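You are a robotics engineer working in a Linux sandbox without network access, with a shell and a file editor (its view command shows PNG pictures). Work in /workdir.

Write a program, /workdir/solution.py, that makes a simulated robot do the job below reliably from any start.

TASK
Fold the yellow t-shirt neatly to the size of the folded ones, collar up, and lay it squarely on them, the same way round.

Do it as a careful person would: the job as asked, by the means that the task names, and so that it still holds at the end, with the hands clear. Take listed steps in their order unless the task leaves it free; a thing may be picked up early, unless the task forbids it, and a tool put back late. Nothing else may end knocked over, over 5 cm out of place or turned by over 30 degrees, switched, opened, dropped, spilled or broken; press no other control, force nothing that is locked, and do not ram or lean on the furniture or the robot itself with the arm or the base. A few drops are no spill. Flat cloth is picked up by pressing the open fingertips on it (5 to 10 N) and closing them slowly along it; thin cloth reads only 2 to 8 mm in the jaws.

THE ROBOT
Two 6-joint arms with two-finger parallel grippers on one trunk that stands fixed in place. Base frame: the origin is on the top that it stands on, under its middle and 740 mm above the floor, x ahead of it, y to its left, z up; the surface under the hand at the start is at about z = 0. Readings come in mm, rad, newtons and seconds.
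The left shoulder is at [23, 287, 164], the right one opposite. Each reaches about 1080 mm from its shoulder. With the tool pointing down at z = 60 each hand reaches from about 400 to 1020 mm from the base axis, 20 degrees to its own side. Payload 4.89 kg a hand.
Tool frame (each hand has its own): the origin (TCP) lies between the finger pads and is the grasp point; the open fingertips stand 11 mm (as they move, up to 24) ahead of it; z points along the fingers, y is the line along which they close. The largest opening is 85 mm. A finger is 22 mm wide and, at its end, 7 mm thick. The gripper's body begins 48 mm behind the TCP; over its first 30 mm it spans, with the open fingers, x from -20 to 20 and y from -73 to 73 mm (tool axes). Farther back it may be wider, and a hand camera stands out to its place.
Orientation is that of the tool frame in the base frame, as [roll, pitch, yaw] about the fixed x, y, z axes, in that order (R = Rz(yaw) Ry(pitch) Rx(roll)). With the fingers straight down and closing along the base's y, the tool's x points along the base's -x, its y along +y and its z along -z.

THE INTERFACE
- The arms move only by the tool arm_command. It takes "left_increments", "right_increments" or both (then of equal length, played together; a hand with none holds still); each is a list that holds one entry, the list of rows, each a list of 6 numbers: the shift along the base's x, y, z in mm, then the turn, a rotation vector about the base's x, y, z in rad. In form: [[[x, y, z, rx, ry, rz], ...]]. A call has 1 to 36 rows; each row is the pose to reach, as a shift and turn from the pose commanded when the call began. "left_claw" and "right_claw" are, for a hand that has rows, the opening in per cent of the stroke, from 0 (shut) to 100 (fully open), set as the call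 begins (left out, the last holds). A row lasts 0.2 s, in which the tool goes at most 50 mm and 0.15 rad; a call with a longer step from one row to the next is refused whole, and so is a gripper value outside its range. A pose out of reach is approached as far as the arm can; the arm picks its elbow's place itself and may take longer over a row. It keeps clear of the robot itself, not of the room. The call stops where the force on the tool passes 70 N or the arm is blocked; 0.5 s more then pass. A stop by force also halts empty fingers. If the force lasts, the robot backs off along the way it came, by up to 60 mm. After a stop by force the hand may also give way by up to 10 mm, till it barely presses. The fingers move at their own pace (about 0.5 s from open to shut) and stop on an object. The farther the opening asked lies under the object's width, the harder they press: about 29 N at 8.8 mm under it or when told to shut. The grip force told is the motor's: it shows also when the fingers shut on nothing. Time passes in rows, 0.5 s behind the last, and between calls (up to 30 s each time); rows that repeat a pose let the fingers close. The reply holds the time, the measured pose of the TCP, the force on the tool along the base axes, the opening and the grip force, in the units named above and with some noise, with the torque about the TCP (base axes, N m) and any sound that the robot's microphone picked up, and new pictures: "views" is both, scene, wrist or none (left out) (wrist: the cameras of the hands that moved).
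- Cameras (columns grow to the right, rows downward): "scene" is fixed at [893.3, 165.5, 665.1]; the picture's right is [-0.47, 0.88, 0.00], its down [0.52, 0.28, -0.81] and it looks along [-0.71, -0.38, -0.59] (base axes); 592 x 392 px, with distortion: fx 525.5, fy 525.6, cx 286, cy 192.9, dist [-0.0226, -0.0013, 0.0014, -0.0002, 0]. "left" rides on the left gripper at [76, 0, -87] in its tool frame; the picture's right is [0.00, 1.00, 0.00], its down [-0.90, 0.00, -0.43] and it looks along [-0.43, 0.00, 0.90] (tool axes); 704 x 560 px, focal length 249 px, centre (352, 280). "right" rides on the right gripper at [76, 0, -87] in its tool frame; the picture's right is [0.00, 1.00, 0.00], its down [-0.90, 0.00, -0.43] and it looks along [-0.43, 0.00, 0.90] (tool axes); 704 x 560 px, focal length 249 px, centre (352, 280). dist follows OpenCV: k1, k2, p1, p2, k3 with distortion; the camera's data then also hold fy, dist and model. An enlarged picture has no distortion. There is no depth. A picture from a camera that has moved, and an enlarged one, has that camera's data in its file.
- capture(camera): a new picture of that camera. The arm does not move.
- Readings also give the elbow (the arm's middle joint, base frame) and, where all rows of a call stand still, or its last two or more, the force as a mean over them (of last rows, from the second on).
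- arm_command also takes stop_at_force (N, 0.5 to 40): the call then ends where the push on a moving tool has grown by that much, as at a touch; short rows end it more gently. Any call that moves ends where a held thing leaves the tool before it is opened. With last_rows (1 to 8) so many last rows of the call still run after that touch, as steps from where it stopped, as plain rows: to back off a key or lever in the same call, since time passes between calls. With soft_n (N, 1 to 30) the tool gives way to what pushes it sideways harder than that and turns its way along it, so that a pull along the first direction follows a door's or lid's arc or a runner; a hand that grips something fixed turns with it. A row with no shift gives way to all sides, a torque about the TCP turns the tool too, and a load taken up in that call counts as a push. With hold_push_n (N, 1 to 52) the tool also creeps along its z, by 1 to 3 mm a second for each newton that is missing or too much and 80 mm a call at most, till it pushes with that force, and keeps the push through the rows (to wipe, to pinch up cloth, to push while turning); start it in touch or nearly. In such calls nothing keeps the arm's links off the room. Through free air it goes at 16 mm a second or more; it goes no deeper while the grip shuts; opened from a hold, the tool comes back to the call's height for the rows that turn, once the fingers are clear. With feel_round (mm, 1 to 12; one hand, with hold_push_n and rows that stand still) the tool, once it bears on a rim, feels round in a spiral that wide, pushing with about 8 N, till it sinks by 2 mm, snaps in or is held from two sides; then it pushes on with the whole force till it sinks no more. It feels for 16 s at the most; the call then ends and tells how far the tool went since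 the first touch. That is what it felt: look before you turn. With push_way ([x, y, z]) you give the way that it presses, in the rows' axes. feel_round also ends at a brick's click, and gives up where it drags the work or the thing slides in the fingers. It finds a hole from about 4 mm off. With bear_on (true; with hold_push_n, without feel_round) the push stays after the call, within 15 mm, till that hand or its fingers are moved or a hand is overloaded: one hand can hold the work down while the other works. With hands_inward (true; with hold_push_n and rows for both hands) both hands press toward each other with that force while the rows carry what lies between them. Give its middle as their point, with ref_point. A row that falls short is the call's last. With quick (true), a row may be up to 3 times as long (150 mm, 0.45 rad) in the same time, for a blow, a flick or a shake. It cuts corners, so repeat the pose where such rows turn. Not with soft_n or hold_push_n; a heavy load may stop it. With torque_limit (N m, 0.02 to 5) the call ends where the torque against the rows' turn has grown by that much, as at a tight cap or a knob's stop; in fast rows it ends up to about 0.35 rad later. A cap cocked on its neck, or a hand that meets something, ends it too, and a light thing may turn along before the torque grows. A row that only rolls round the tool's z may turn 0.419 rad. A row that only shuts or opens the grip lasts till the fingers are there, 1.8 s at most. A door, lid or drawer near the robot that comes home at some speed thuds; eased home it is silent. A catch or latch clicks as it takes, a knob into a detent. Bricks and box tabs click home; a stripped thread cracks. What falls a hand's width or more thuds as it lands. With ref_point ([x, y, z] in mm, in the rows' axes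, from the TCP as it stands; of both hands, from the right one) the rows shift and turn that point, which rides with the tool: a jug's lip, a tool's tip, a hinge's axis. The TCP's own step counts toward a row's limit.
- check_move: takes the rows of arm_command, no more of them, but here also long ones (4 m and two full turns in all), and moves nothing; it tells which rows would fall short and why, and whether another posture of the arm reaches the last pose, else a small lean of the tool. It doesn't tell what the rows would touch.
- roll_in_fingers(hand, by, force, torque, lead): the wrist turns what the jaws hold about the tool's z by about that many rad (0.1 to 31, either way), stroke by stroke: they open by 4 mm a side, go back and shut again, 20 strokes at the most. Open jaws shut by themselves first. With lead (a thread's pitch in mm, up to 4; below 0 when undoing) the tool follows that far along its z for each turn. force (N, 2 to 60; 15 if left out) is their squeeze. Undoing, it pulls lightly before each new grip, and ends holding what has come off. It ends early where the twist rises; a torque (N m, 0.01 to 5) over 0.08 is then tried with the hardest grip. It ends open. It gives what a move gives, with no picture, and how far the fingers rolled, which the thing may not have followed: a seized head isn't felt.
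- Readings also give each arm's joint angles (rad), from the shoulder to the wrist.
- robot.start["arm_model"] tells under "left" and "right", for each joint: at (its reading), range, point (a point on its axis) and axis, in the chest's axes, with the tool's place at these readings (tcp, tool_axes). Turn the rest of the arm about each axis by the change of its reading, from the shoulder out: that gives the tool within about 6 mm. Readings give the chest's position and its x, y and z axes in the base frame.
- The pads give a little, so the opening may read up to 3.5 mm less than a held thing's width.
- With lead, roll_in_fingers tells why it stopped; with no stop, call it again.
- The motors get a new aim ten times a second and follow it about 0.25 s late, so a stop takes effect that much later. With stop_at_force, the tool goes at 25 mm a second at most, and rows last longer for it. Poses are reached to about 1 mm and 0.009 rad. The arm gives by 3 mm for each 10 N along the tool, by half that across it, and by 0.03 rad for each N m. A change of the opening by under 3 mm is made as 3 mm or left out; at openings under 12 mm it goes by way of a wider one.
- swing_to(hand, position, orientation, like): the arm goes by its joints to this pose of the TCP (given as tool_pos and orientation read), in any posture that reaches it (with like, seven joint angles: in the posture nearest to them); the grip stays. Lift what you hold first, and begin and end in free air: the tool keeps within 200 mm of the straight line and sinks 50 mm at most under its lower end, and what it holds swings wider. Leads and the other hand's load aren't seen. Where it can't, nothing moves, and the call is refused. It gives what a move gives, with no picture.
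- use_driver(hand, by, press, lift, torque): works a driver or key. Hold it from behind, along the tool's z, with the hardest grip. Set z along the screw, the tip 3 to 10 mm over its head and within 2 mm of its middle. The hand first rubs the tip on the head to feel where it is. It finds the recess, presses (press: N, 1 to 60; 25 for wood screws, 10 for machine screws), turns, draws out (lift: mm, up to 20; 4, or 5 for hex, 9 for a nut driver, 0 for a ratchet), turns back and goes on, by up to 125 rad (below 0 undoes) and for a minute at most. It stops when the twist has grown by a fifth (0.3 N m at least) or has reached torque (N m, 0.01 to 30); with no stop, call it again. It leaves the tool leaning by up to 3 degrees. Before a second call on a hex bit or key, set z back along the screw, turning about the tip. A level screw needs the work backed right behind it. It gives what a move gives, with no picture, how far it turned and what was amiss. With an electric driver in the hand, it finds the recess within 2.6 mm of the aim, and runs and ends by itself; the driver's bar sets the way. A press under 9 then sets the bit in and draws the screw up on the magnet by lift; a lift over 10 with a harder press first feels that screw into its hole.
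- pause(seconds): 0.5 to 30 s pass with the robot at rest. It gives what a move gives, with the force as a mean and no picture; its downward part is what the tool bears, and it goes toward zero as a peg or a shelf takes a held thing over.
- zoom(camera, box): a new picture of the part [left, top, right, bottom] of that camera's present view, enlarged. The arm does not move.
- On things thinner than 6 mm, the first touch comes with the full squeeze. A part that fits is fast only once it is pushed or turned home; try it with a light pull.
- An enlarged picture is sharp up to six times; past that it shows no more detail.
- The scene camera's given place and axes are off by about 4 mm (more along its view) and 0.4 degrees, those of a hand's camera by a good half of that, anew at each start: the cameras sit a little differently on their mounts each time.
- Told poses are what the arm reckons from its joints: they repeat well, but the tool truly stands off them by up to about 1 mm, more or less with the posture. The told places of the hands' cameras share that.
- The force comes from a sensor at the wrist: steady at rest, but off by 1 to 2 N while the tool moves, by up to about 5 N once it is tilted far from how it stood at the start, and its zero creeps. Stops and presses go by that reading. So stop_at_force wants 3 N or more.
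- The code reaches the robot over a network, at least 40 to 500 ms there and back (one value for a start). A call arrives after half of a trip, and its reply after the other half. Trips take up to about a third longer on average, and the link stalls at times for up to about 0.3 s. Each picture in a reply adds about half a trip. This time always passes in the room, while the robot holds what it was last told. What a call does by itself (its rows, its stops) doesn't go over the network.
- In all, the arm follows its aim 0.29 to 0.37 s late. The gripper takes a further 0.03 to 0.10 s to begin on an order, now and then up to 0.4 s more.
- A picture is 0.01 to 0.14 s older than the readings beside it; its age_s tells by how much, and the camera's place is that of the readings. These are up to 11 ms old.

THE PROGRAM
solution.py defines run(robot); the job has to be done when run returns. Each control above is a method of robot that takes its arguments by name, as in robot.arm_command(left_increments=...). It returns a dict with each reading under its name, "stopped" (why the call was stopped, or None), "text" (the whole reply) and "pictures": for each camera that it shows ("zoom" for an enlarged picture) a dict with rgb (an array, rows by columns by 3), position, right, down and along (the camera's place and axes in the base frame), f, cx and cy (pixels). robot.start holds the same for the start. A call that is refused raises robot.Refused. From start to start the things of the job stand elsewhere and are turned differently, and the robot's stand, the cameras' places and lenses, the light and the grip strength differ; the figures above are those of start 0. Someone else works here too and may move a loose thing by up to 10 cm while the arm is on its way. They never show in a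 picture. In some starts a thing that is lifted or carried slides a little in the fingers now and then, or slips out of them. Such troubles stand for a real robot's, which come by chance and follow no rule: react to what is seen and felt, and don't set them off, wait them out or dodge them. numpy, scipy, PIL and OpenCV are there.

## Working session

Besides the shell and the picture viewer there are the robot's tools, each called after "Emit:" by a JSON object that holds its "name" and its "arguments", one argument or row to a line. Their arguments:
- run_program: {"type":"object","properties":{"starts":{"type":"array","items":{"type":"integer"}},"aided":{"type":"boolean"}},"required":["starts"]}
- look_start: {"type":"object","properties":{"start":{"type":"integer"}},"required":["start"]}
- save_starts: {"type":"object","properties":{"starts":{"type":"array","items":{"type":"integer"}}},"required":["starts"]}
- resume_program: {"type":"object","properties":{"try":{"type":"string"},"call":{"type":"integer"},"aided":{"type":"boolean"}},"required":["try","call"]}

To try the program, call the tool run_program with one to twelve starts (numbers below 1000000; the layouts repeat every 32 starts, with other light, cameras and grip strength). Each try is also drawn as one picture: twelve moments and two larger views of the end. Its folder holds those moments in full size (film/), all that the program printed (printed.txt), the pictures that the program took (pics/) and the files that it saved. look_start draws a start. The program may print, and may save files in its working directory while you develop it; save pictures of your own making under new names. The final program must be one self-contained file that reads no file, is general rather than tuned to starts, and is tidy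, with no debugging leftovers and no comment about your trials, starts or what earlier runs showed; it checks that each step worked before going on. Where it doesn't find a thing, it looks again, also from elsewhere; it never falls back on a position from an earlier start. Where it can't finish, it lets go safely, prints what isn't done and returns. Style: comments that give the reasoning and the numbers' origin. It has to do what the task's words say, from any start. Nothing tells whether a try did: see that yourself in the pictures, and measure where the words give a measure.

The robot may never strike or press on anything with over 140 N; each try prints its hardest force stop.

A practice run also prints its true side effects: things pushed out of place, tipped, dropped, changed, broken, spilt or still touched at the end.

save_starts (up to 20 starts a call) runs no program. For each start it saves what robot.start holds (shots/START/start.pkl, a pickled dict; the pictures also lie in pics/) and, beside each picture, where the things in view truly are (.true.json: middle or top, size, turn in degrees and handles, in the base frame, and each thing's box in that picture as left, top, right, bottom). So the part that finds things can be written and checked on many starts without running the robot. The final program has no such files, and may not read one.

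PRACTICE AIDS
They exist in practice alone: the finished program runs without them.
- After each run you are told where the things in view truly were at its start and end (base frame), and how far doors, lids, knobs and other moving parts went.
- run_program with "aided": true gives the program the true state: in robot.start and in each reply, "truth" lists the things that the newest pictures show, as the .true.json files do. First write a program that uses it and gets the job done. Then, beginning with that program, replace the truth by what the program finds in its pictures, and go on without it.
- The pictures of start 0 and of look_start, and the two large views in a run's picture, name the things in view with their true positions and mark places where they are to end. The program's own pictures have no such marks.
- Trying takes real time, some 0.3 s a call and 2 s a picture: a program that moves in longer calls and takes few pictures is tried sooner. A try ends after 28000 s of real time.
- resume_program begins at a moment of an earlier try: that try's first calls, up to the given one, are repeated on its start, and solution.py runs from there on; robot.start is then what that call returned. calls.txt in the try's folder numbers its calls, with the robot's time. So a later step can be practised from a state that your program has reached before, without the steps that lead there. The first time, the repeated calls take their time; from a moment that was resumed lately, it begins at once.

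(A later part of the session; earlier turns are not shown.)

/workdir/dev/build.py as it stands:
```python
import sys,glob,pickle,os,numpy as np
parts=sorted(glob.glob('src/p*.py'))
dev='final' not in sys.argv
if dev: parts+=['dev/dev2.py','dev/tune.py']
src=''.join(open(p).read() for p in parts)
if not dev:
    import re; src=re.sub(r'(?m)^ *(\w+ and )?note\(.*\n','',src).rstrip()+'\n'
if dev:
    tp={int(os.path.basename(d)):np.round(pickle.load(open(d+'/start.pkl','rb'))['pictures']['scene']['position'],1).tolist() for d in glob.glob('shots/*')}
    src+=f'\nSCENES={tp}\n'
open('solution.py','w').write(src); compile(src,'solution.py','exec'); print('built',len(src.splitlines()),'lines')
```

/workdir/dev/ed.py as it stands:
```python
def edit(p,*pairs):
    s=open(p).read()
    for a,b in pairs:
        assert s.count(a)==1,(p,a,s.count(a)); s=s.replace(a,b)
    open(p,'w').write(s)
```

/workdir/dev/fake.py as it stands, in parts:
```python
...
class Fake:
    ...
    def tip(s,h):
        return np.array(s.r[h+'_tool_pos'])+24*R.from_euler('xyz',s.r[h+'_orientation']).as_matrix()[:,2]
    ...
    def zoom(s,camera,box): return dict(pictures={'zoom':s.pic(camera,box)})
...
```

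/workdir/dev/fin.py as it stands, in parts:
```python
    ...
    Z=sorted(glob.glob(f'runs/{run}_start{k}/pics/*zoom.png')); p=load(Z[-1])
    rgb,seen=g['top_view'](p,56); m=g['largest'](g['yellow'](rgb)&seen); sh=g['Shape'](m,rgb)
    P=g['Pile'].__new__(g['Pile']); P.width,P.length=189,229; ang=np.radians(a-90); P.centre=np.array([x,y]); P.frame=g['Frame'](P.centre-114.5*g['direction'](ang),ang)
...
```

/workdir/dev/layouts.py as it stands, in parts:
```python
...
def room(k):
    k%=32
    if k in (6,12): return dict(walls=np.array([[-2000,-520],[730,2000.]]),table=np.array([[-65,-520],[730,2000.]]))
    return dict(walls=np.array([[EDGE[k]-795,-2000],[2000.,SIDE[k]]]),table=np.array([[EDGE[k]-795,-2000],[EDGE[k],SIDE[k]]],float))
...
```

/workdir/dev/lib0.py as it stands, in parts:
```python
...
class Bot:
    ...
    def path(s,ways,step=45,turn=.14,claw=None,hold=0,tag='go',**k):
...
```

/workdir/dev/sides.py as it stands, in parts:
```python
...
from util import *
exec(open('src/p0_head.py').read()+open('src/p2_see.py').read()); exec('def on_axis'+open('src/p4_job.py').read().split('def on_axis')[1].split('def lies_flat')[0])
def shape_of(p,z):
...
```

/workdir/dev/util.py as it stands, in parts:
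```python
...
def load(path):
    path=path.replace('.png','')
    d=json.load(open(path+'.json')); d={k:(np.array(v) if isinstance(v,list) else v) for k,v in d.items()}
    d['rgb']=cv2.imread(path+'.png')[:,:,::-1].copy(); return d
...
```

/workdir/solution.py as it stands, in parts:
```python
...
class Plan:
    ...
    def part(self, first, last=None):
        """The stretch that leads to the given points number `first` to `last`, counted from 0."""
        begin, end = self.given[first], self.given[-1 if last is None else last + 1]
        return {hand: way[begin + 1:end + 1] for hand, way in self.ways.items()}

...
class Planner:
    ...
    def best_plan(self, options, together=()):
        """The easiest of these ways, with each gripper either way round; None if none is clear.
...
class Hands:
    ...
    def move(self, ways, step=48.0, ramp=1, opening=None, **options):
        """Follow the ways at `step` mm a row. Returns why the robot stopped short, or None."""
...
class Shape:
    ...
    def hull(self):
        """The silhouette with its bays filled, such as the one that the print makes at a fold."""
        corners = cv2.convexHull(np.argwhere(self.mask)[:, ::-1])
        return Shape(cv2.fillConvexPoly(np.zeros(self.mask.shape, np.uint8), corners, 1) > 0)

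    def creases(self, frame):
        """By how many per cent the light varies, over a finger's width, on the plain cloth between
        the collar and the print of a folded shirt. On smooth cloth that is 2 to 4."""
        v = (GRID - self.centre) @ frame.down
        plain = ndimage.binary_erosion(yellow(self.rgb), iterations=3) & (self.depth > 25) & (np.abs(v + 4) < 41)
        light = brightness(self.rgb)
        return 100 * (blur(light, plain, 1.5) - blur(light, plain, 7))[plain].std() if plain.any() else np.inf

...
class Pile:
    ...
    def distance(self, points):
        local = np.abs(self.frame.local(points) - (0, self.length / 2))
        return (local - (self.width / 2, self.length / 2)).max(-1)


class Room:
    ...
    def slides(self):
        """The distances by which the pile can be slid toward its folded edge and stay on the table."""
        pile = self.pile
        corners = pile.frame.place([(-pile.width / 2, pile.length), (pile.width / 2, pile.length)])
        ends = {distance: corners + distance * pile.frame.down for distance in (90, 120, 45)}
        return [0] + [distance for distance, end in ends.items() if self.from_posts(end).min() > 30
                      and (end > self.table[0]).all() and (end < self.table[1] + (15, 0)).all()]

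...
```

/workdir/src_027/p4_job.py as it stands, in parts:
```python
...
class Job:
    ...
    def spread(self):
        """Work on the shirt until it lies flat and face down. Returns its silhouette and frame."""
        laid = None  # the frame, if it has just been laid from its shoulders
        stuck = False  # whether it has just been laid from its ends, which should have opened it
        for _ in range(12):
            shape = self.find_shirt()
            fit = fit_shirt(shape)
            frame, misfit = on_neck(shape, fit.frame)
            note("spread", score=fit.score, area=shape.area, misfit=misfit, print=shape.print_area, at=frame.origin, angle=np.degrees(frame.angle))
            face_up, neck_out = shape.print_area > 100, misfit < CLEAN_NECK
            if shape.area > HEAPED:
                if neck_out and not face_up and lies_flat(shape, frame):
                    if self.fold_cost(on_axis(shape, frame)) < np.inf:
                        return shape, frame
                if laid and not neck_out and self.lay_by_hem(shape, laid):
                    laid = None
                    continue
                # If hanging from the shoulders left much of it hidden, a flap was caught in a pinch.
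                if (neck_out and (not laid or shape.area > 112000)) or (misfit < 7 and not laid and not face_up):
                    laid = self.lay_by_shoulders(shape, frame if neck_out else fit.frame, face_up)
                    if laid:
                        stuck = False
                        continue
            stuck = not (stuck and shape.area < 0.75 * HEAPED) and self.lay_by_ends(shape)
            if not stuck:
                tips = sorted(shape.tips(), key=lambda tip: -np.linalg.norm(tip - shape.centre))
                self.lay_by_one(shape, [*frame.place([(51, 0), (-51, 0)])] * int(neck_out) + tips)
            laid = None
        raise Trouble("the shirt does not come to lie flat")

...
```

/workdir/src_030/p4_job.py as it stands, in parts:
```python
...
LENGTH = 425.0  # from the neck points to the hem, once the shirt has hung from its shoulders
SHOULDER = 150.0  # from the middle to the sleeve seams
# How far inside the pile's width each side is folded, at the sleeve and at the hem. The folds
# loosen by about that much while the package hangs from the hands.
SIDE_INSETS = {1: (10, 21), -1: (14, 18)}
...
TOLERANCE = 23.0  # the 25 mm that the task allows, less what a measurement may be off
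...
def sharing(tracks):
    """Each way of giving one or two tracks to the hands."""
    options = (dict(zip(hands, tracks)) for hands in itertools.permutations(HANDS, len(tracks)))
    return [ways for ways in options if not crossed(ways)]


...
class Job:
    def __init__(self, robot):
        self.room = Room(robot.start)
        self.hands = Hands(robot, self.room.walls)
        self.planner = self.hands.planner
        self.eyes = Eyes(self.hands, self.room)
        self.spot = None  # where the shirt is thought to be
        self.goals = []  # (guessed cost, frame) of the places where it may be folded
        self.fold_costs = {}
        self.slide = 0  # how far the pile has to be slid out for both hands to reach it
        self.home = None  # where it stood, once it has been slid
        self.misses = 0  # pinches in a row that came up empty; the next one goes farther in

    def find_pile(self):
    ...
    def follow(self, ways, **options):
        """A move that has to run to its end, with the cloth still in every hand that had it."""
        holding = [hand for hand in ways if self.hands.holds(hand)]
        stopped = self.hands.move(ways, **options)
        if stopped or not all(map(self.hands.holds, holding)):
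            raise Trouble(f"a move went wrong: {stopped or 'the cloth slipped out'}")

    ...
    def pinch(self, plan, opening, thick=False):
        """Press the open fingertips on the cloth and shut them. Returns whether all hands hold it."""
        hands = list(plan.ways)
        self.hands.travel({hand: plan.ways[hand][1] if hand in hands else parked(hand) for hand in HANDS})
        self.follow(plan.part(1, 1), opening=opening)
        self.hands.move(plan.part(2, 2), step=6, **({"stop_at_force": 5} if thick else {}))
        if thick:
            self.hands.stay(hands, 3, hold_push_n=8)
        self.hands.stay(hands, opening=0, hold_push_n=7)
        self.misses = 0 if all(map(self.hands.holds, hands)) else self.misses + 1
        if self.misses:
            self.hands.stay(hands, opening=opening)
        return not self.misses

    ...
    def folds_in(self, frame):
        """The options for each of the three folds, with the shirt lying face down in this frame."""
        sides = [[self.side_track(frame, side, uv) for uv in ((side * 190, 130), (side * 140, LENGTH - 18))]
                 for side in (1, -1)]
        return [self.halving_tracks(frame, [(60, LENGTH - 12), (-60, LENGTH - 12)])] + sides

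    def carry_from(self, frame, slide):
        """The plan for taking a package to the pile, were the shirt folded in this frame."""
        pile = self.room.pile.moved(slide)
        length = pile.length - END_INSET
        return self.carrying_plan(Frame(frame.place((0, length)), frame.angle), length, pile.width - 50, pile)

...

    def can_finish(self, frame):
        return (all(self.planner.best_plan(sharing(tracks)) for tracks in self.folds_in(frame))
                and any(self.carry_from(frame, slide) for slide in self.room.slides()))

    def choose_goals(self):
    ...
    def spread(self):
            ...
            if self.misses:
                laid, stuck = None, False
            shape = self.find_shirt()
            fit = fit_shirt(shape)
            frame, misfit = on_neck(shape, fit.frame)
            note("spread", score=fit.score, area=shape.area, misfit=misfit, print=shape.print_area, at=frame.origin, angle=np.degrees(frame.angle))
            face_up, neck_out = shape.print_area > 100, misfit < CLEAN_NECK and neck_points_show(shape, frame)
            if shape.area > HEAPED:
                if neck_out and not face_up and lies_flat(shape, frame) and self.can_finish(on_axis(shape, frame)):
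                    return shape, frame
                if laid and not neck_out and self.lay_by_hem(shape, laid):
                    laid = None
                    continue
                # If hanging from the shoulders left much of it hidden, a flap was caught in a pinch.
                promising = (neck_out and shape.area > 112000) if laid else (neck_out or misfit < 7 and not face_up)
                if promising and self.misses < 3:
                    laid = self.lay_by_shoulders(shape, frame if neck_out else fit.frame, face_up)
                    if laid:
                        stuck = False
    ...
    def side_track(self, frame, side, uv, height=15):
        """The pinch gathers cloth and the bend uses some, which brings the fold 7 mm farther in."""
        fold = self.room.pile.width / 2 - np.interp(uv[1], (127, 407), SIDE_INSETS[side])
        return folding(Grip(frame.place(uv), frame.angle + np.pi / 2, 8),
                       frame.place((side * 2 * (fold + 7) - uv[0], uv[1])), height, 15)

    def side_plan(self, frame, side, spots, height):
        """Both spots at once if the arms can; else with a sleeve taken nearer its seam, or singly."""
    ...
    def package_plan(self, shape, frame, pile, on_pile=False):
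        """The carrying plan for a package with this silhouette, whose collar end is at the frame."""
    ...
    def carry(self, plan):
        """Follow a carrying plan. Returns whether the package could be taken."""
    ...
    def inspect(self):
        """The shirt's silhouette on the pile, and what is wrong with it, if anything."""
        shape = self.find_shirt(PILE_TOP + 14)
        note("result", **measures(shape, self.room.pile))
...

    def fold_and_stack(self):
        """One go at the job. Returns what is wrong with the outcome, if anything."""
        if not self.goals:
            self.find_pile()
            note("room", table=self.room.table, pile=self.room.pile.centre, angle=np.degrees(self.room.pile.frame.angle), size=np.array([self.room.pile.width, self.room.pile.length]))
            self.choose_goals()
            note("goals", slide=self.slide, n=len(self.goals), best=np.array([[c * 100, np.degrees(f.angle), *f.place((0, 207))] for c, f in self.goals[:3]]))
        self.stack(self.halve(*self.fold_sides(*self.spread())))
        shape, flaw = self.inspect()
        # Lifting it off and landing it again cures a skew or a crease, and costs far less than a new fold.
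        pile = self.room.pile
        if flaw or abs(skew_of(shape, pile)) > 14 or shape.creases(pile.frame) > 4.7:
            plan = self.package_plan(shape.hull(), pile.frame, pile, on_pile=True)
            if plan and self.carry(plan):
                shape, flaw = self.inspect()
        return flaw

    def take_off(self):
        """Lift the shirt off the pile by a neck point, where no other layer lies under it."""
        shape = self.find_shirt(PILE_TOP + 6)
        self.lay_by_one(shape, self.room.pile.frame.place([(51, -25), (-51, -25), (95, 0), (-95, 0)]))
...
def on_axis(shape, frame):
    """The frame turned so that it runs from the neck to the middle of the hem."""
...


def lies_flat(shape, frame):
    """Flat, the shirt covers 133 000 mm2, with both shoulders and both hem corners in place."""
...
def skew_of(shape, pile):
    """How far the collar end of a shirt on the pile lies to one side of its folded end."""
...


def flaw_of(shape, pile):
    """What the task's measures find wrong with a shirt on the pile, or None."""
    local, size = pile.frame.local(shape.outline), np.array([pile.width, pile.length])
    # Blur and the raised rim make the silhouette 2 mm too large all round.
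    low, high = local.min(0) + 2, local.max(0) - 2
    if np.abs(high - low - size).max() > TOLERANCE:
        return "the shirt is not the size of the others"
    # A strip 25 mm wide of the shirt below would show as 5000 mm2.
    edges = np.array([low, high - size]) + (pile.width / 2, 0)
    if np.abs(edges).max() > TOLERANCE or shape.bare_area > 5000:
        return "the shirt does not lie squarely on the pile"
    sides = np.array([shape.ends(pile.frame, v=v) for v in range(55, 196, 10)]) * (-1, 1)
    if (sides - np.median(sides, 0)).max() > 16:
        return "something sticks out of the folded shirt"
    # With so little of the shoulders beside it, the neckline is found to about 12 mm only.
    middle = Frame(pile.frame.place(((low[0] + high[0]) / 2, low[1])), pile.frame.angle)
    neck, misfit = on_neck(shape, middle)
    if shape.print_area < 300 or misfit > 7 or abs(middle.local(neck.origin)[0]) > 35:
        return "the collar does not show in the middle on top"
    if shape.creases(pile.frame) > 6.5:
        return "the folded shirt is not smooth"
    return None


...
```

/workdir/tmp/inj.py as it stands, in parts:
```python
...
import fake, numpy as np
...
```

View /workdir/tmp/a.png

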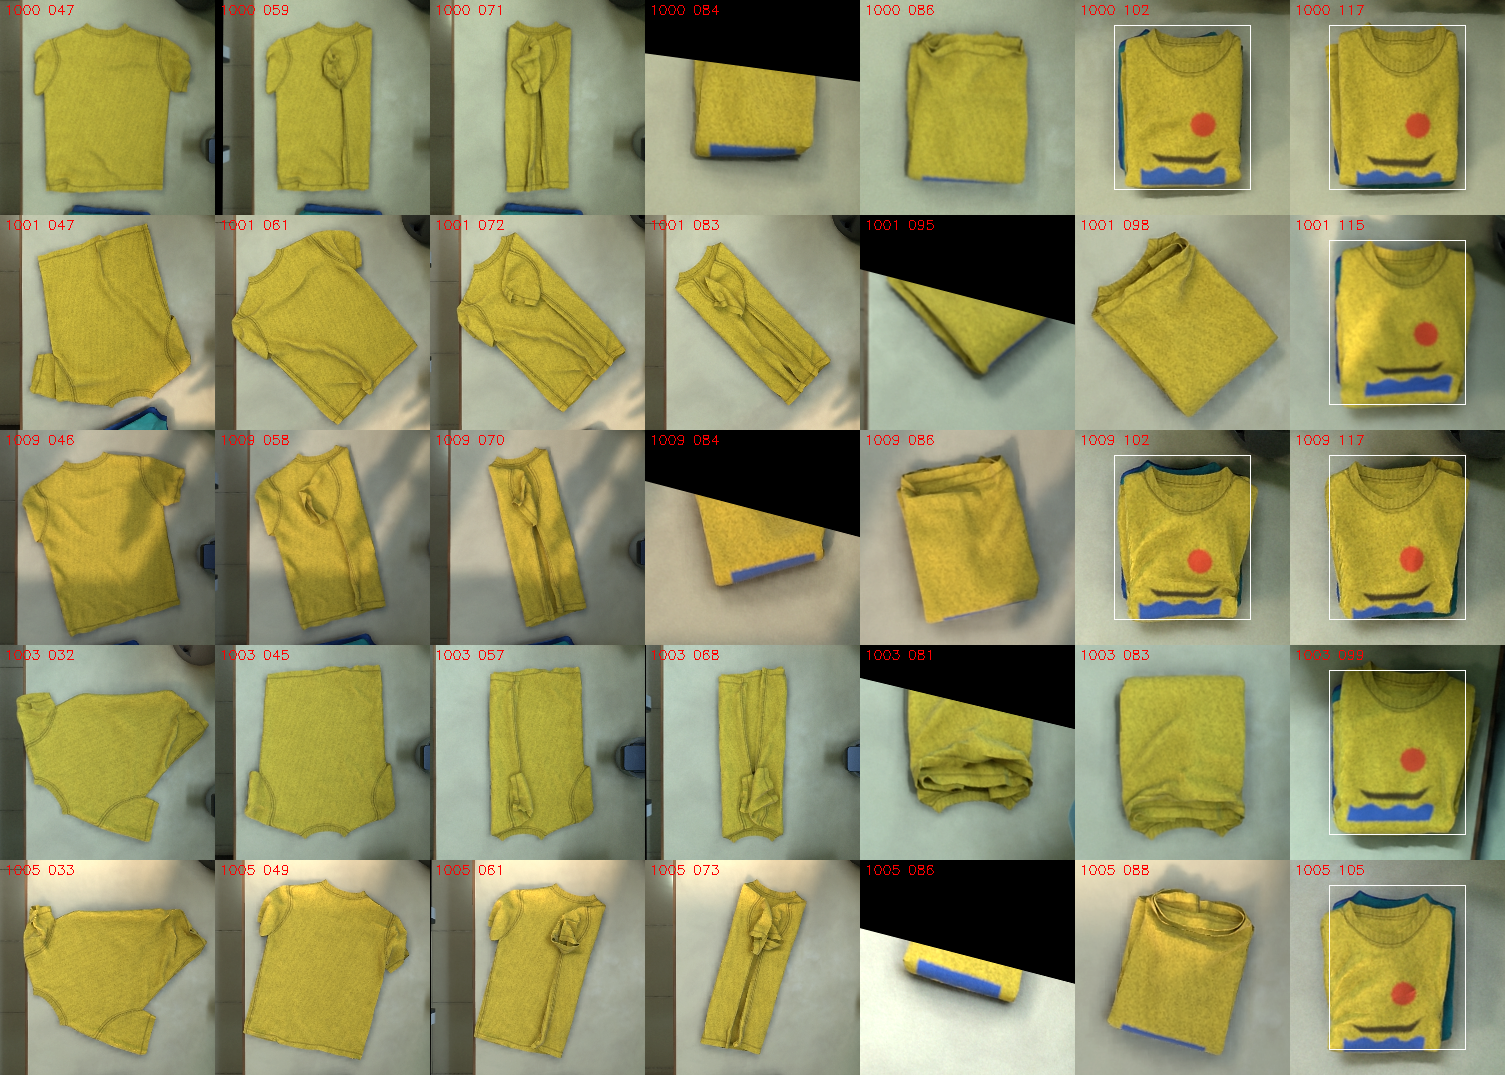

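```bash
cd /workdir; export OMP_NUM_THREADS=1 OPENBLAS_NUM_THREADS=1; cat > tmp/e.py <<'E'
import sys; sys.path.insert(0,'dev')
from ed import edit
edit('src/p4_job.py',
('''SHOULDER = 150.0  # from the middle to the sleeve seams
''','''SHOULDER = 150.0  # from the middle to the sleeve seams
SIDE_SPOTS = ((190, 130), (140, LENGTH - 18))  # about where a side is taken: at the sleeve and at the hem
'''),
('''        self.follow(plan.part(1, 1), opening=opening)
        self.hands.move(plan.part(2, 2), step=6,''','''        # Close to the pile a finger may come down on its edge, so there the hands feel their way.
        beside = min(self.room.pile.distance(way[1].tip[:2]) for way in plan.ways.values()) < 45
        self.follow(plan.part(1, 1), opening=opening, **({"stop_at_force": 15} if beside else {}))
        self.hands.move(plan.part(2, 2), step=6,'''),
('''        sides = [[self.side_track(frame, side, uv) for uv in ((side * 190, 130), (side * 140, LENGTH - 18))]
                 for side in (1, -1)]
''','''        sides = [[self.side_track(frame, side, (side * u, v)) for u, v in SIDE_SPOTS] for side in (1, -1)]
'''),
('''    def can_finish(self, frame):
        return (all(self.planner.best_plan(sharing(tracks)) for tracks in self.folds_in(frame))
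                and any(self.carry_from(frame, slide) for slide in self.room.slides()))
''','''    def can_finish(self, frame, singly):
        """Whether the arms can do all the rest with the shirt lying flat in this frame, clear of
        the pile. singly: whether it will do to fold a sleeve and a hem corner one after the other."""
        halving, *sides = self.folds_in(frame)
        if self.room.pile.distance(np.array([track[0].tip[:2] for track in sum(sides, halving)])).min() < 25:
            return False
        if singly:
            plans = (self.side_plan(frame, side, [spot], 15) for side in (1, -1) for spot in SIDE_SPOTS)
        else:
            plans = (self.planner.best_plan(sharing(tracks)) for tracks in sides)
        return (all(plans) and self.planner.best_plan(sharing(halving))
                and any(self.carry_from(frame, slide) for slide in self.room.slides()))
'''),
('''        self.misses = 0
        for _ in range(12):''','''        was_flat = False  # whether it has lain flat before, in a place that did not suit the arms
        self.misses = 0
        for _ in range(12):'''),
('''                if neck_out and not face_up and lies_flat(shape, frame) and self.can_finish(on_axis(shape, frame)):
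                    return shape, frame
''','''                if neck_out and not face_up and lies_flat(shape, frame):
                    if self.can_finish(on_axis(shape, frame), singly=was_flat):
                        return shape, frame
                    was_flat = True
'''),
('''        shape, flaw = self.inspect()
        # Lifting it off and landing it again cures a skew or a crease, and costs far less than a new fold.
        pile = self.room.pile
        if flaw or abs(skew_of(shape, pile)) > 14 or shape.creases(pile.frame) > 4.7:
            plan = self.package_plan(shape.hull(), pile.frame, pile, on_pile=True)
            if plan and self.carry(plan):
                shape, flaw = self.inspect()
        return flaw
''','''        shape, flaw = self.inspect()
        # Lifting it off and landing it again cures a skew or a crease, and costs far less than a
        # new fold. So the first time that is done even for a shirt that only comes near a limit.
        pile = self.room.pile
        doubtful = flaw_of(shape, pile, 0.8) or abs(skew_of(shape, pile)) > 12 or shape.creases(pile.frame) > 4.7
        for _ in range(2):
            plan = (flaw or doubtful) and self.package_plan(shape.hull(), pile.frame, pile, on_pile=True)
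            if plan and self.carry(plan):
                shape, flaw = self.inspect()
                doubtful = False
        return flaw
'''),
('''def flaw_of(shape, pile):
    """What the task's measures find wrong with a shirt on the pile, or None."""''','''def flaw_of(shape, pile, share=1.0):
    """What is wrong with a shirt on the pile by this share of the task's measures, or None."""'''),
('''np.abs(high - low - size).max() > TOLERANCE:''','''np.abs(high - low - size).max() > share * TOLERANCE:'''),
('''np.abs(edges).max() > TOLERANCE or''','''np.abs(edges).max() > share * TOLERANCE or'''),
('''np.median(sides, 0)).max() > 16:''','''np.median(sides, 0)).max() > share * 15:'''))
E
python3 tmp/e.py; python3 dev/build.py final;  awk 'length>120{print FILENAME":"FNR": "$0}' solution.py; python3 dev/build.py; cat tmp/all0.txt tmp/all1.txt | sort -n | cut -c1-100 > tmp/all_before.txt; (timeout 1500 bash dev/all.sh > tmp/all_now.txt 2>&1 &) ; sleep 570; cat tmp/all0.txt tmp/all1.txt | sort -n | cut -c1-130
```

```text
built 1662 lines
built 1770 lines
0 AB 19s sim 167 ['222', '105'] cost 0.4 0.4 0.8 0.0 0.3 0.7 ['None pile=[279, 293] angle=32.']
1 AB 28s sim 165 ['222', '255'] cost 0.4 0.4 0.0 0.3 0.4 0.4 ['None pile=[337, 373] angle=14.']
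2 AB 20s sim 159 ['222', '75'] cost 0.4 0.1 1.0 0.0 0.5 0.6 ['None pile=[298, 342] angle=330']
3 AB 230s sim 171 ['222', '90'] cost 0.4 0.3 0.3 0.0 0.6 X X X X X 1.6 ['None pile=[273, 549] angle=357']
4 AB 63s sim 172 ['222', '90'] cost 0.4 0.3 0.4 0.0 0.6 1.2 ['None pile=[282, 356] angle=342']
5 AB 38s sim 167 ['207', '270'] cost 0.9 0.3 0.0 0.3 0.5 0.7 ['None pile=[284, 553] angle=9.0']
6 AB 57s sim 155 ['27', '-0'] cost 0.6 0.4 0.0 0.0 0.1 1.1 ['None pile=[256, -247] angle=14']
7 AB 16s sim 161 ['222', '90'] cost 0.6 0.7 0.4 0.0 0.7 0.7 ['None pile=[412, 228] angle=7.9']
8 AB 21s sim 168 ['222', '89'] cost 0.6 0.6 0.4 0.0 0.7 0.5 ['None pile=[287, 251] angle=355']
9 AB 20s sim 162 ['222', '285'] cost 0.4 0.1 0.0 0.7 0.3 0.7 ['None pile=[276, 277] angle=24.']
10 AB 20s sim 161 ['222', '90'] cost 0.4 0.1 0.3 0.0 0.6 0.6 ['None pile=[323, 428] angle=330']
11 AB 38s sim 157 ['222', '270'] cost 0.6 0.3 0.1 0.4 0.7 0.7 ['None pile=[303, 441] angle=8.0']
13 AB 17s sim 167 ['222', '105'] cost 0.4 0.4 0.8 0.0 0.3 0.6 ['None pile=[372, 292] angle=6.0']
15 AB 31s sim 167 ['222', '90'] cost 0.4 0.1 0.6 0.0 0.7 1.5 ['None pile=[300, 351] angle=11.']
17 AB 17s sim 164 ['222', '105'] cost 0.4 0.4 0.3 0.0 0.7 0.6 ['None pile=[280, 324] angle=12.']
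19 AB 21s sim 164 ['222', '75'] cost 0.4 0.1 1.0 0.0 0.5 0.6 ['None pile=[371, 338] angle=350']
21 AB 102s sim 161 ['222', '239'] cost 0.8 0.4 0.0 0.6 0.7 1.4 ['None pile=[317, 385] angle=5.0']
```

```bash
cd /workdir; sleep 240; cat tmp/all0.txt tmp/all1.txt | sort -n | cut -c1-130 | awk '$1>=12 && ($1%2==0 || $1>21)'
```

```text
12 AB 394s sim 160 ['42', '-0'] cost 1.4 0.3 0.0 0.0 0.1 1.5 ['None pile=[229, -243] angle=17']
14 AB 22s sim 159 ['222', '270'] cost 0.6 0.3 0.1 0.3 0.7 0.7 ['None pile=[306, 479] angle=11.']
16 AB 33s sim 166 ['222', '255'] cost 0.7 0.3 0.0 0.1 0.4 1.2 ['None pile=[313, 523] angle=330']
18 AB 25s sim 164 ['222', '90'] cost 0.4 0.1 0.3 0.0 0.6 0.5 ['None pile=[320, 408] angle=17.']
20 AB 82s sim 206 ['222', '285'] cost 0.7 0.3 0.0 0.9 0.9 1.7 0.0 1.8 0.6 ['None pile=[338, 608] angle=4.0', '@ slid left=1.9 cpu=
22 AB 17s sim 157 ['222', '90'] cost 0.4 0.1 0.3 0.0 0.6 0.6 ['None pile=[313, 344] angle=4.0']
23 AB 223s sim 201 ['222', '255'] cost 0.8 0.3 0.1 0.3 0.9 X 1.4 0.0 X 1.1 0.0 ['None pile=[320, 601] angle=331', '@ slid left=-4.
24 AB 66s sim 169 ['222', '89'] cost 1.9 0.9 0.4 0.0 0.7 0.8 ['None pile=[365, 287] angle=1.9']
25 AB 14s sim 159 ['222', '75'] cost 0.4 0.3 0.2 0.0 0.8 0.7 ['None pile=[336, 285] angle=341']
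26 AB 22s sim 159 ['222', '134'] cost 0.6 0.7 0.9 0.1 0.4 0.3 ['None pile=[281, 238] angle=337']
27 AB 43s sim 164 ['222', '75'] cost 0.6 0.1 1.0 0.0 0.5 1.5 ['None pile=[284, 334] angle=344']
29 AB 18s sim 162 ['222', '90'] cost 0.6 0.4 0.4 0.0 0.7 0.8 ['None pile=[306, 251] angle=11.']
31 AB 16s sim 164 ['222', '105'] cost 0.4 0.4 0.4 0.0 0.6 0.8 ['None pile=[289, 305] angle=27.']
```

```bash
cd /workdir; sleep 20; grep -h "^28\|^30" tmp/all0.txt | cut -c1-120; export OMP_NUM_THREADS=1; python3 dev/build.py final; python3 tmp/inj.py 8 "(4,)" "(5,)"; cp solution.py tmp/solution_031.py
```

```text
28 AB 54s sim 166 ['222', '89'] cost 1.4 0.9 0.4 0.0 0.7 0.7 ['None pile=[352, 281] angle=5.0']
built 1662 lines
8 pile 24.204418182373047 181.4
short 5
missed 4
```

Emit:
{"name": "run_program", "arguments": {
  "starts": [1012,1013,1014,1015,1016,1017,1018,1019,1020,1021,1022,1023]
}}

```text
start 1012: the program ran to its end; ended at 341 s after 97 calls; force stops 0; side effects: none; picture: runs/031_start1012/film.png
truly, at the start (base frame, mm): yellow t-shirt middle [195.0, 136.0, 26.0], its own corners (two of the hem, then the upper outer ends) [[176.0, 136.0, 1.0], [230.0, 95.0, 1.0], [263.0, 70.0, 5.0], [106.0, 179.0, 1.0]], the middle of its top edge [239.0, 29.0, 1.0], 24% lying open; folded teal t-shirt middle [244.0, 601.0, 31.0], turned 94.0 degrees; folded blue t-shirt middle [232.0, 595.0, 10.0], turned 91.0 degrees
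truly, at the end (base frame, mm): yellow t-shirt middle [246.0, 604.0, 55.0], its own corners (two of the hem, then the upper outer ends) [[189.0, 535.0, 53.0], [149.0, 667.0, 47.0], [188.0, 690.0, 53.0], [211.0, 578.0, 47.0]], the middle of its top edge [124.0, 604.0, 39.0], 30% lying open

start 1013: the program ran to its end; ended at 290 s after 106 calls; force stops 0; side effects: child tee on the floor; picture: runs/031_start1013/film.png
truly, at the start (base frame, mm): yellow t-shirt middle [284.0, 16.0, 26.0], its own corners (two of the hem, then the upper outer ends) [[268.0, 27.0, 1.0], [287.0, -37.0, 1.0], [300.0, -77.0, 5.0], [238.0, 104.0, 1.0]], the middle of its top edge [256.0, -95.0, 1.0], 24% lying open; folded teal t-shirt middle [317.0, 385.0, 31.0], turned 95.0 degrees; folded blue t-shirt middle [305.0, 377.0, 10.0], turned 92.0 degrees
truly, at the end (base frame, mm): 
Setback: a shirt is nowhere to be seen
Setback: a shirt is nowhere to be seen
Setback: a shirt is nowhere to be seen
Not done: a shirt is nowhere to be seen

start 1014: the program ran to its end; ended at 216 s after 77 calls; force stops 0; side effects: none; picture: runs/031_start1014/film.png
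truly, at the start (base frame, mm): yellow t-shirt middle [299.0, 90.0, 26.0], its own corners (two of the hem, then the upper outer ends) [[281.0, 95.0, 1.0], [321.0, 41.0, 1.0], [346.0, 8.0, 5.0], [226.0, 157.0, 1.0]], the middle of its top edge [311.0, -24.0, 1.0], 24% lying open; folded teal t-shirt middle [313.0, 344.0, 31.0], turned 94.0 degrees; folded blue t-shirt middle [301.0, 338.0, 10.0], turned 91.0 degrees
truly, at the end (base frame, mm): yellow t-shirt middle [318.0, 344.0, 55.0], its own corners (two of the hem, then the upper outer ends) [[242.0, 284.0, 47.0], [240.0, 369.0, 52.0], [281.0, 408.0, 56.0], [273.0, 306.0, 49.0]], the middle of its top edge [197.0, 345.0, 41.0], 27% lying open

start 1015: the program ran to its end; ended at 334 s after 97 calls; force stops 0; side effects: none; picture: runs/031_start1015/film.png
truly, at the start (base frame, mm): yellow t-shirt middle [283.0, 368.0, 26.0], its own corners (two of the hem, then the upper outer ends) [[266.0, 377.0, 1.0], [293.0, 315.0, 1.0], [309.0, 277.0, 5.0], [227.0, 450.0, 1.0]], the middle of its top edge [268.0, 254.0, 1.0], 24% lying open; folded teal t-shirt middle [238.0, 646.0, 31.0], turned 61.0 degrees; folded blue t-shirt middle [230.0, 643.0, 10.0], turned 59.0 degrees
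truly, at the end (base frame, mm): yellow t-shirt middle [241.0, 658.0, 56.0], its own corners (two of the hem, then the upper outer ends) [[158.0, 636.0, 49.0], [174.0, 751.0, 47.0], [243.0, 716.0, 51.0], [229.0, 708.0, 72.0]], the middle of its top edge [139.0, 714.0, 38.0], 28% lying open

start 1016: the program ran to its end; ended at 236 s after 77 calls; force stops 0; side effects: none; picture: runs/031_start1016/film.png
truly, at the start (base frame, mm): yellow t-shirt middle [211.0, -81.0, 26.0], its own corners (two of the hem, then the upper outer ends) [[192.0, -77.0, 1.0], [234.0, -129.0, 1.0], [260.0, -162.0, 5.0], [135.0, -17.0, 1.0]], the middle of its top edge [226.0, -195.0, 1.0], 24% lying open; folded teal t-shirt middle [365.0, 287.0, 31.0], turned 92.0 degrees; folded blue t-shirt middle [355.0, 282.0, 10.0], turned 89.0 degrees
truly, at the end (base frame, mm): yellow t-shirt middle [381.0, 287.0, 59.0], its own corners (two of the hem, then the upper outer ends) [[323.0, 251.0, 46.0], [305.0, 331.0, 45.0], [330.0, 348.0, 56.0], [348.0, 301.0, 61.0]], the middle of its top edge [258.0, 273.0, 43.0], 26% lying open

start 1017: the program ran to its end; ended at 234 s after 90 calls; force stops 0; side effects: none; picture: runs/031_start1017/film.png
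truly, at the start (base frame, mm): yellow t-shirt middle [328.0, 47.0, 26.0], its own corners (two of the hem, then the upper outer ends) [[311.0, 55.0, 1.0], [338.0, -6.0, 1.0], [356.0, -44.0, 5.0], [270.0, 127.0, 1.0]], the middle of its top edge [315.0, -68.0, 1.0], 24% lying open; folded teal t-shirt middle [336.0, 285.0, 31.0], turned 71.0 degrees; folded blue t-shirt middle [327.0, 283.0, 10.0], turned 69.0 degrees
truly, at the end (base frame, mm): yellow t-shirt middle [344.0, 286.0, 55.0], its own corners (two of the hem, then the upper outer ends) [[239.0, 285.0, 50.0], [254.0, 347.0, 47.0], [315.0, 360.0, 58.0], [341.0, 325.0, 59.0]], the middle of its top edge [243.0, 319.0, 45.0], 26% lying open

start 1018: the program ran to its end; ended at 198 s after 77 calls; force stops 0; side effects: none; picture: runs/031_start1018/film.png
truly, at the start (base frame, mm): yellow t-shirt middle [318.0, -45.0, 26.0], its own corners (two of the hem, then the upper outer ends) [[303.0, -33.0, 1.0], [316.0, -99.0, 1.0], [324.0, -140.0, 5.0], [280.0, 46.0, 1.0]], the middle of its top edge [279.0, -154.0, 1.0], 24% lying open; folded teal t-shirt middle [282.0, 238.0, 31.0], turned 67.0 degrees; folded blue t-shirt middle [273.0, 233.0, 10.0], turned 65.0 degrees
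truly, at the end (base frame, mm): yellow t-shirt middle [293.0, 236.0, 55.0], its own corners (two of the hem, then the upper outer ends) [[204.0, 209.0, 47.0], [224.0, 312.0, 49.0], [309.0, 304.0, 55.0], [258.0, 245.0, 47.0]], the middle of its top edge [183.0, 291.0, 43.0], 28% lying open

start 1019: the program ran to its end; ended at 251 s after 77 calls; force stops 0; side effects: none; picture: runs/031_start1019/film.png
truly, at the start (base frame, mm): yellow t-shirt middle [263.0, 100.0, 26.0], its own corners (two of the hem, then the upper outer ends) [[245.0, 105.0, 1.0], [285.0, 51.0, 1.0], [310.0, 18.0, 5.0], [190.0, 167.0, 1.0]], the middle of its top edge [275.0, -14.0, 1.0], 24% lying open; folded teal t-shirt middle [284.0, 334.0, 31.0], turned 74.0 degrees; folded blue t-shirt middle [274.0, 334.0, 10.0], turned 72.0 degrees
truly, at the end (base frame, mm): yellow t-shirt middle [296.0, 357.0, 56.0], its own corners (two of the hem, then the upper outer ends) [[207.0, 323.0, 43.0], [227.0, 425.0, 48.0], [283.0, 428.0, 53.0], [260.0, 366.0, 52.0]], the middle of its top edge [178.0, 375.0, 43.0], 28% lying open

start 1020: the program ran to its end; ended at 238 s after 79 calls; force stops 0; side effects: none; picture: runs/031_start1020/film.png
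truly, at the start (base frame, mm): yellow t-shirt middle [242.0, 11.0, 26.0], its own corners (two of the hem, then the upper outer ends) [[225.0, 17.0, 1.0], [260.0, -40.0, 1.0], [282.0, -75.0, 5.0], [175.0, 83.0, 1.0]], the middle of its top edge [245.0, -104.0, 1.0], 24% lying open; folded teal t-shirt middle [352.0, 281.0, 31.0], turned 95.0 degrees; folded blue t-shirt middle [340.0, 274.0, 10.0], turned 93.0 degrees
truly, at the end (base frame, mm): yellow t-shirt middle [365.0, 288.0, 56.0], its own corners (two of the hem, then the upper outer ends) [[286.0, 218.0, 49.0], [254.0, 326.0, 50.0], [372.0, 384.0, 52.0], [314.0, 316.0, 72.0]], the middle of its top edge [251.0, 276.0, 43.0], 27% lying open

start 1021: the program ran to its end; ended at 203 s after 77 calls; force stops 0; side effects: none; picture: runs/031_start1021/film.png
truly, at the start (base frame, mm): yellow t-shirt middle [301.0, 23.0, 26.0], its own corners (two of the hem, then the upper outer ends) [[282.0, 27.0, 1.0], [324.0, -25.0, 1.0], [350.0, -58.0, 5.0], [225.0, 87.0, 1.0]], the middle of its top edge [317.0, -91.0, 1.0], 24% lying open; folded teal t-shirt middle [306.0, 251.0, 31.0], turned 101.0 degrees; folded blue t-shirt middle [295.0, 239.0, 10.0], turned 99.0 degrees
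truly, at the end (base frame, mm): yellow t-shirt middle [310.0, 257.0, 55.0], its own corners (two of the hem, then the upper outer ends) [[253.0, 217.0, 54.0], [211.0, 308.0, 48.0], [289.0, 243.0, 58.0], [251.0, 259.0, 53.0]], the middle of its top edge [193.0, 247.0, 43.0], 29% lying open

start 1022: the program ran to its end; ended at 223 s after 78 calls; force stops 0; side effects: none; picture: runs/031_start1022/film.png
truly, at the start (base frame, mm): yellow t-shirt middle [298.0, 194.0, 26.0], its own corners (two of the hem, then the upper outer ends) [[281.0, 204.0, 1.0], [305.0, 141.0, 1.0], [320.0, 102.0, 5.0], [245.0, 278.0, 1.0]], the middle of its top edge [278.0, 81.0, 1.0], 24% lying open; folded teal t-shirt middle [354.0, 528.0, 31.0], turned 66.0 degrees; folded blue t-shirt middle [345.0, 524.0, 10.0], turned 63.0 degrees
truly, at the end (base frame, mm): yellow t-shirt middle [370.0, 529.0, 58.0], its own corners (two of the hem, then the upper outer ends) [[278.0, 509.0, 46.0], [311.0, 581.0, 48.0], [354.0, 595.0, 62.0], [347.0, 545.0, 66.0]], the middle of its top edge [262.0, 587.0, 43.0], 27% lying open

start 1023: the program ran to its end; ended at 826 s after 282 calls; force stops 0; side effects: none; picture: runs/031_start1023/film.png
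truly, at the start (base frame, mm): yellow t-shirt middle [240.0, 70.0, 26.0], its own corners (two of the hem, then the upper outer ends) [[223.0, 78.0, 1.0], [255.0, 19.0, 1.0], [275.0, -18.0, 5.0], [177.0, 146.0, 1.0]], the middle of its top edge [236.0, -45.0, 1.0], 24% lying open; folded teal t-shirt middle [289.0, 305.0, 31.0], turned 117.0 degrees
truly, at the end (base frame, mm): yellow t-shirt middle [241.0, -369.0, 12.0], its own corners (two of the hem, then the upper outer ends) [[227.0, -204.0, 2.0], [90.0, -211.0, 2.0], [266.0, -302.0, 1.0], [379.0, -412.0, 1.0]], the middle of its top edge [319.0, -478.0, 10.0], 44% lying open; folded teal t-shirt middle [310.0, 336.0, 31.0], turned 115.0 degrees; folded blue t-shirt middle [300.0, 328.0, 10.0], turned 113.0 degrees
Setback: the shirt is not the size of the others
Setback: a move went wrong: an arm fell short
Setback: the shirt does not come to lie flat
Not done: the shirt does not come to lie flat
```

```bash
cd /workdir; python3 dev/fin.py 031 1012,244,601,94 1014,313,344,94 1015,238,646,61 1016,365,287,92 1017,336,285,71 1018,282,238,67 1019,284,334,74 1020,352,281,95 1021,306,251,101 1022,354,528,66; cp tmp/a.png tmp/b.png; cat > dev/tops.py <<'E'
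import sys,glob,cv2,numpy as np; sys.path.insert(0,'dev')
from util import load
g={}; exec(open('solution.py').read(),g)
ims=[]
for spec in sys.argv[1:]:
  for f in sorted(glob.glob(f'runs/{spec}/pics/*zoom.png')):
    p=load(f); rgb,seen=g['top_view'](p,4); im=np.ascontiguousarray(np.clip(rgb*1.3,0,255).astype(np.uint8)[40:380,200:740][::-1,::-1,::-1])
    im=cv2.resize(im,None,fx=.37,fy=.37,interpolation=cv2.INTER_AREA); cv2.putText(im,f.split('/')[-1][:3],(3,14),0,.5,(0,0,255),2); ims.append(im)
  while len(ims)%8: ims.append(0*ims[0])
cv2.imwrite('tmp/a.png',np.vstack([np.hstack(ims[i:i+8]) for i in range(0,len(ims),8)]))
E
python3 dev/tops.py 031_start1013 031_start1023
```

```text
1012 size [199. 229.] off [-7. -7.  2. -6.] stick 7 skew 6 crease 2.6 None
1014 size [183. 232.] off [-3. -9. -9. -6.] stick 5 skew -4 crease 2.6 None
1015 size [193. 230.] off [  9. -10.  14.  -9.] stick 8 skew -1 crease 2.0 None
1016 size [177. 242.] off [  6. -11.  -6.   1.] stick 7 skew 4 crease 2.1 None
1017 size [173. 227.] off [ 7.  3. -9.  1.] stick 5 skew -4 crease 3.0 None
1018 size [186. 238.] off [-1. -8. -4.  1.] stick 5 skew 2 crease 2.0 None
1019 size [193. 241.] off [ 15. -15.  19.  -3.] stick 11 skew -14 crease 2.3 None
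1020 size [192. 223.] off [0. 6. 3. 0.] stick 6 skew -4 crease 2.4 None
1021 size [197. 230.] off [ 3. -4. 10. -3.] stick 4 skew 4 crease 2.3 None
1022 size [180. 232.] off [15. -2.  6.  1.] stick 7 skew 7 crease 2.4 None
```

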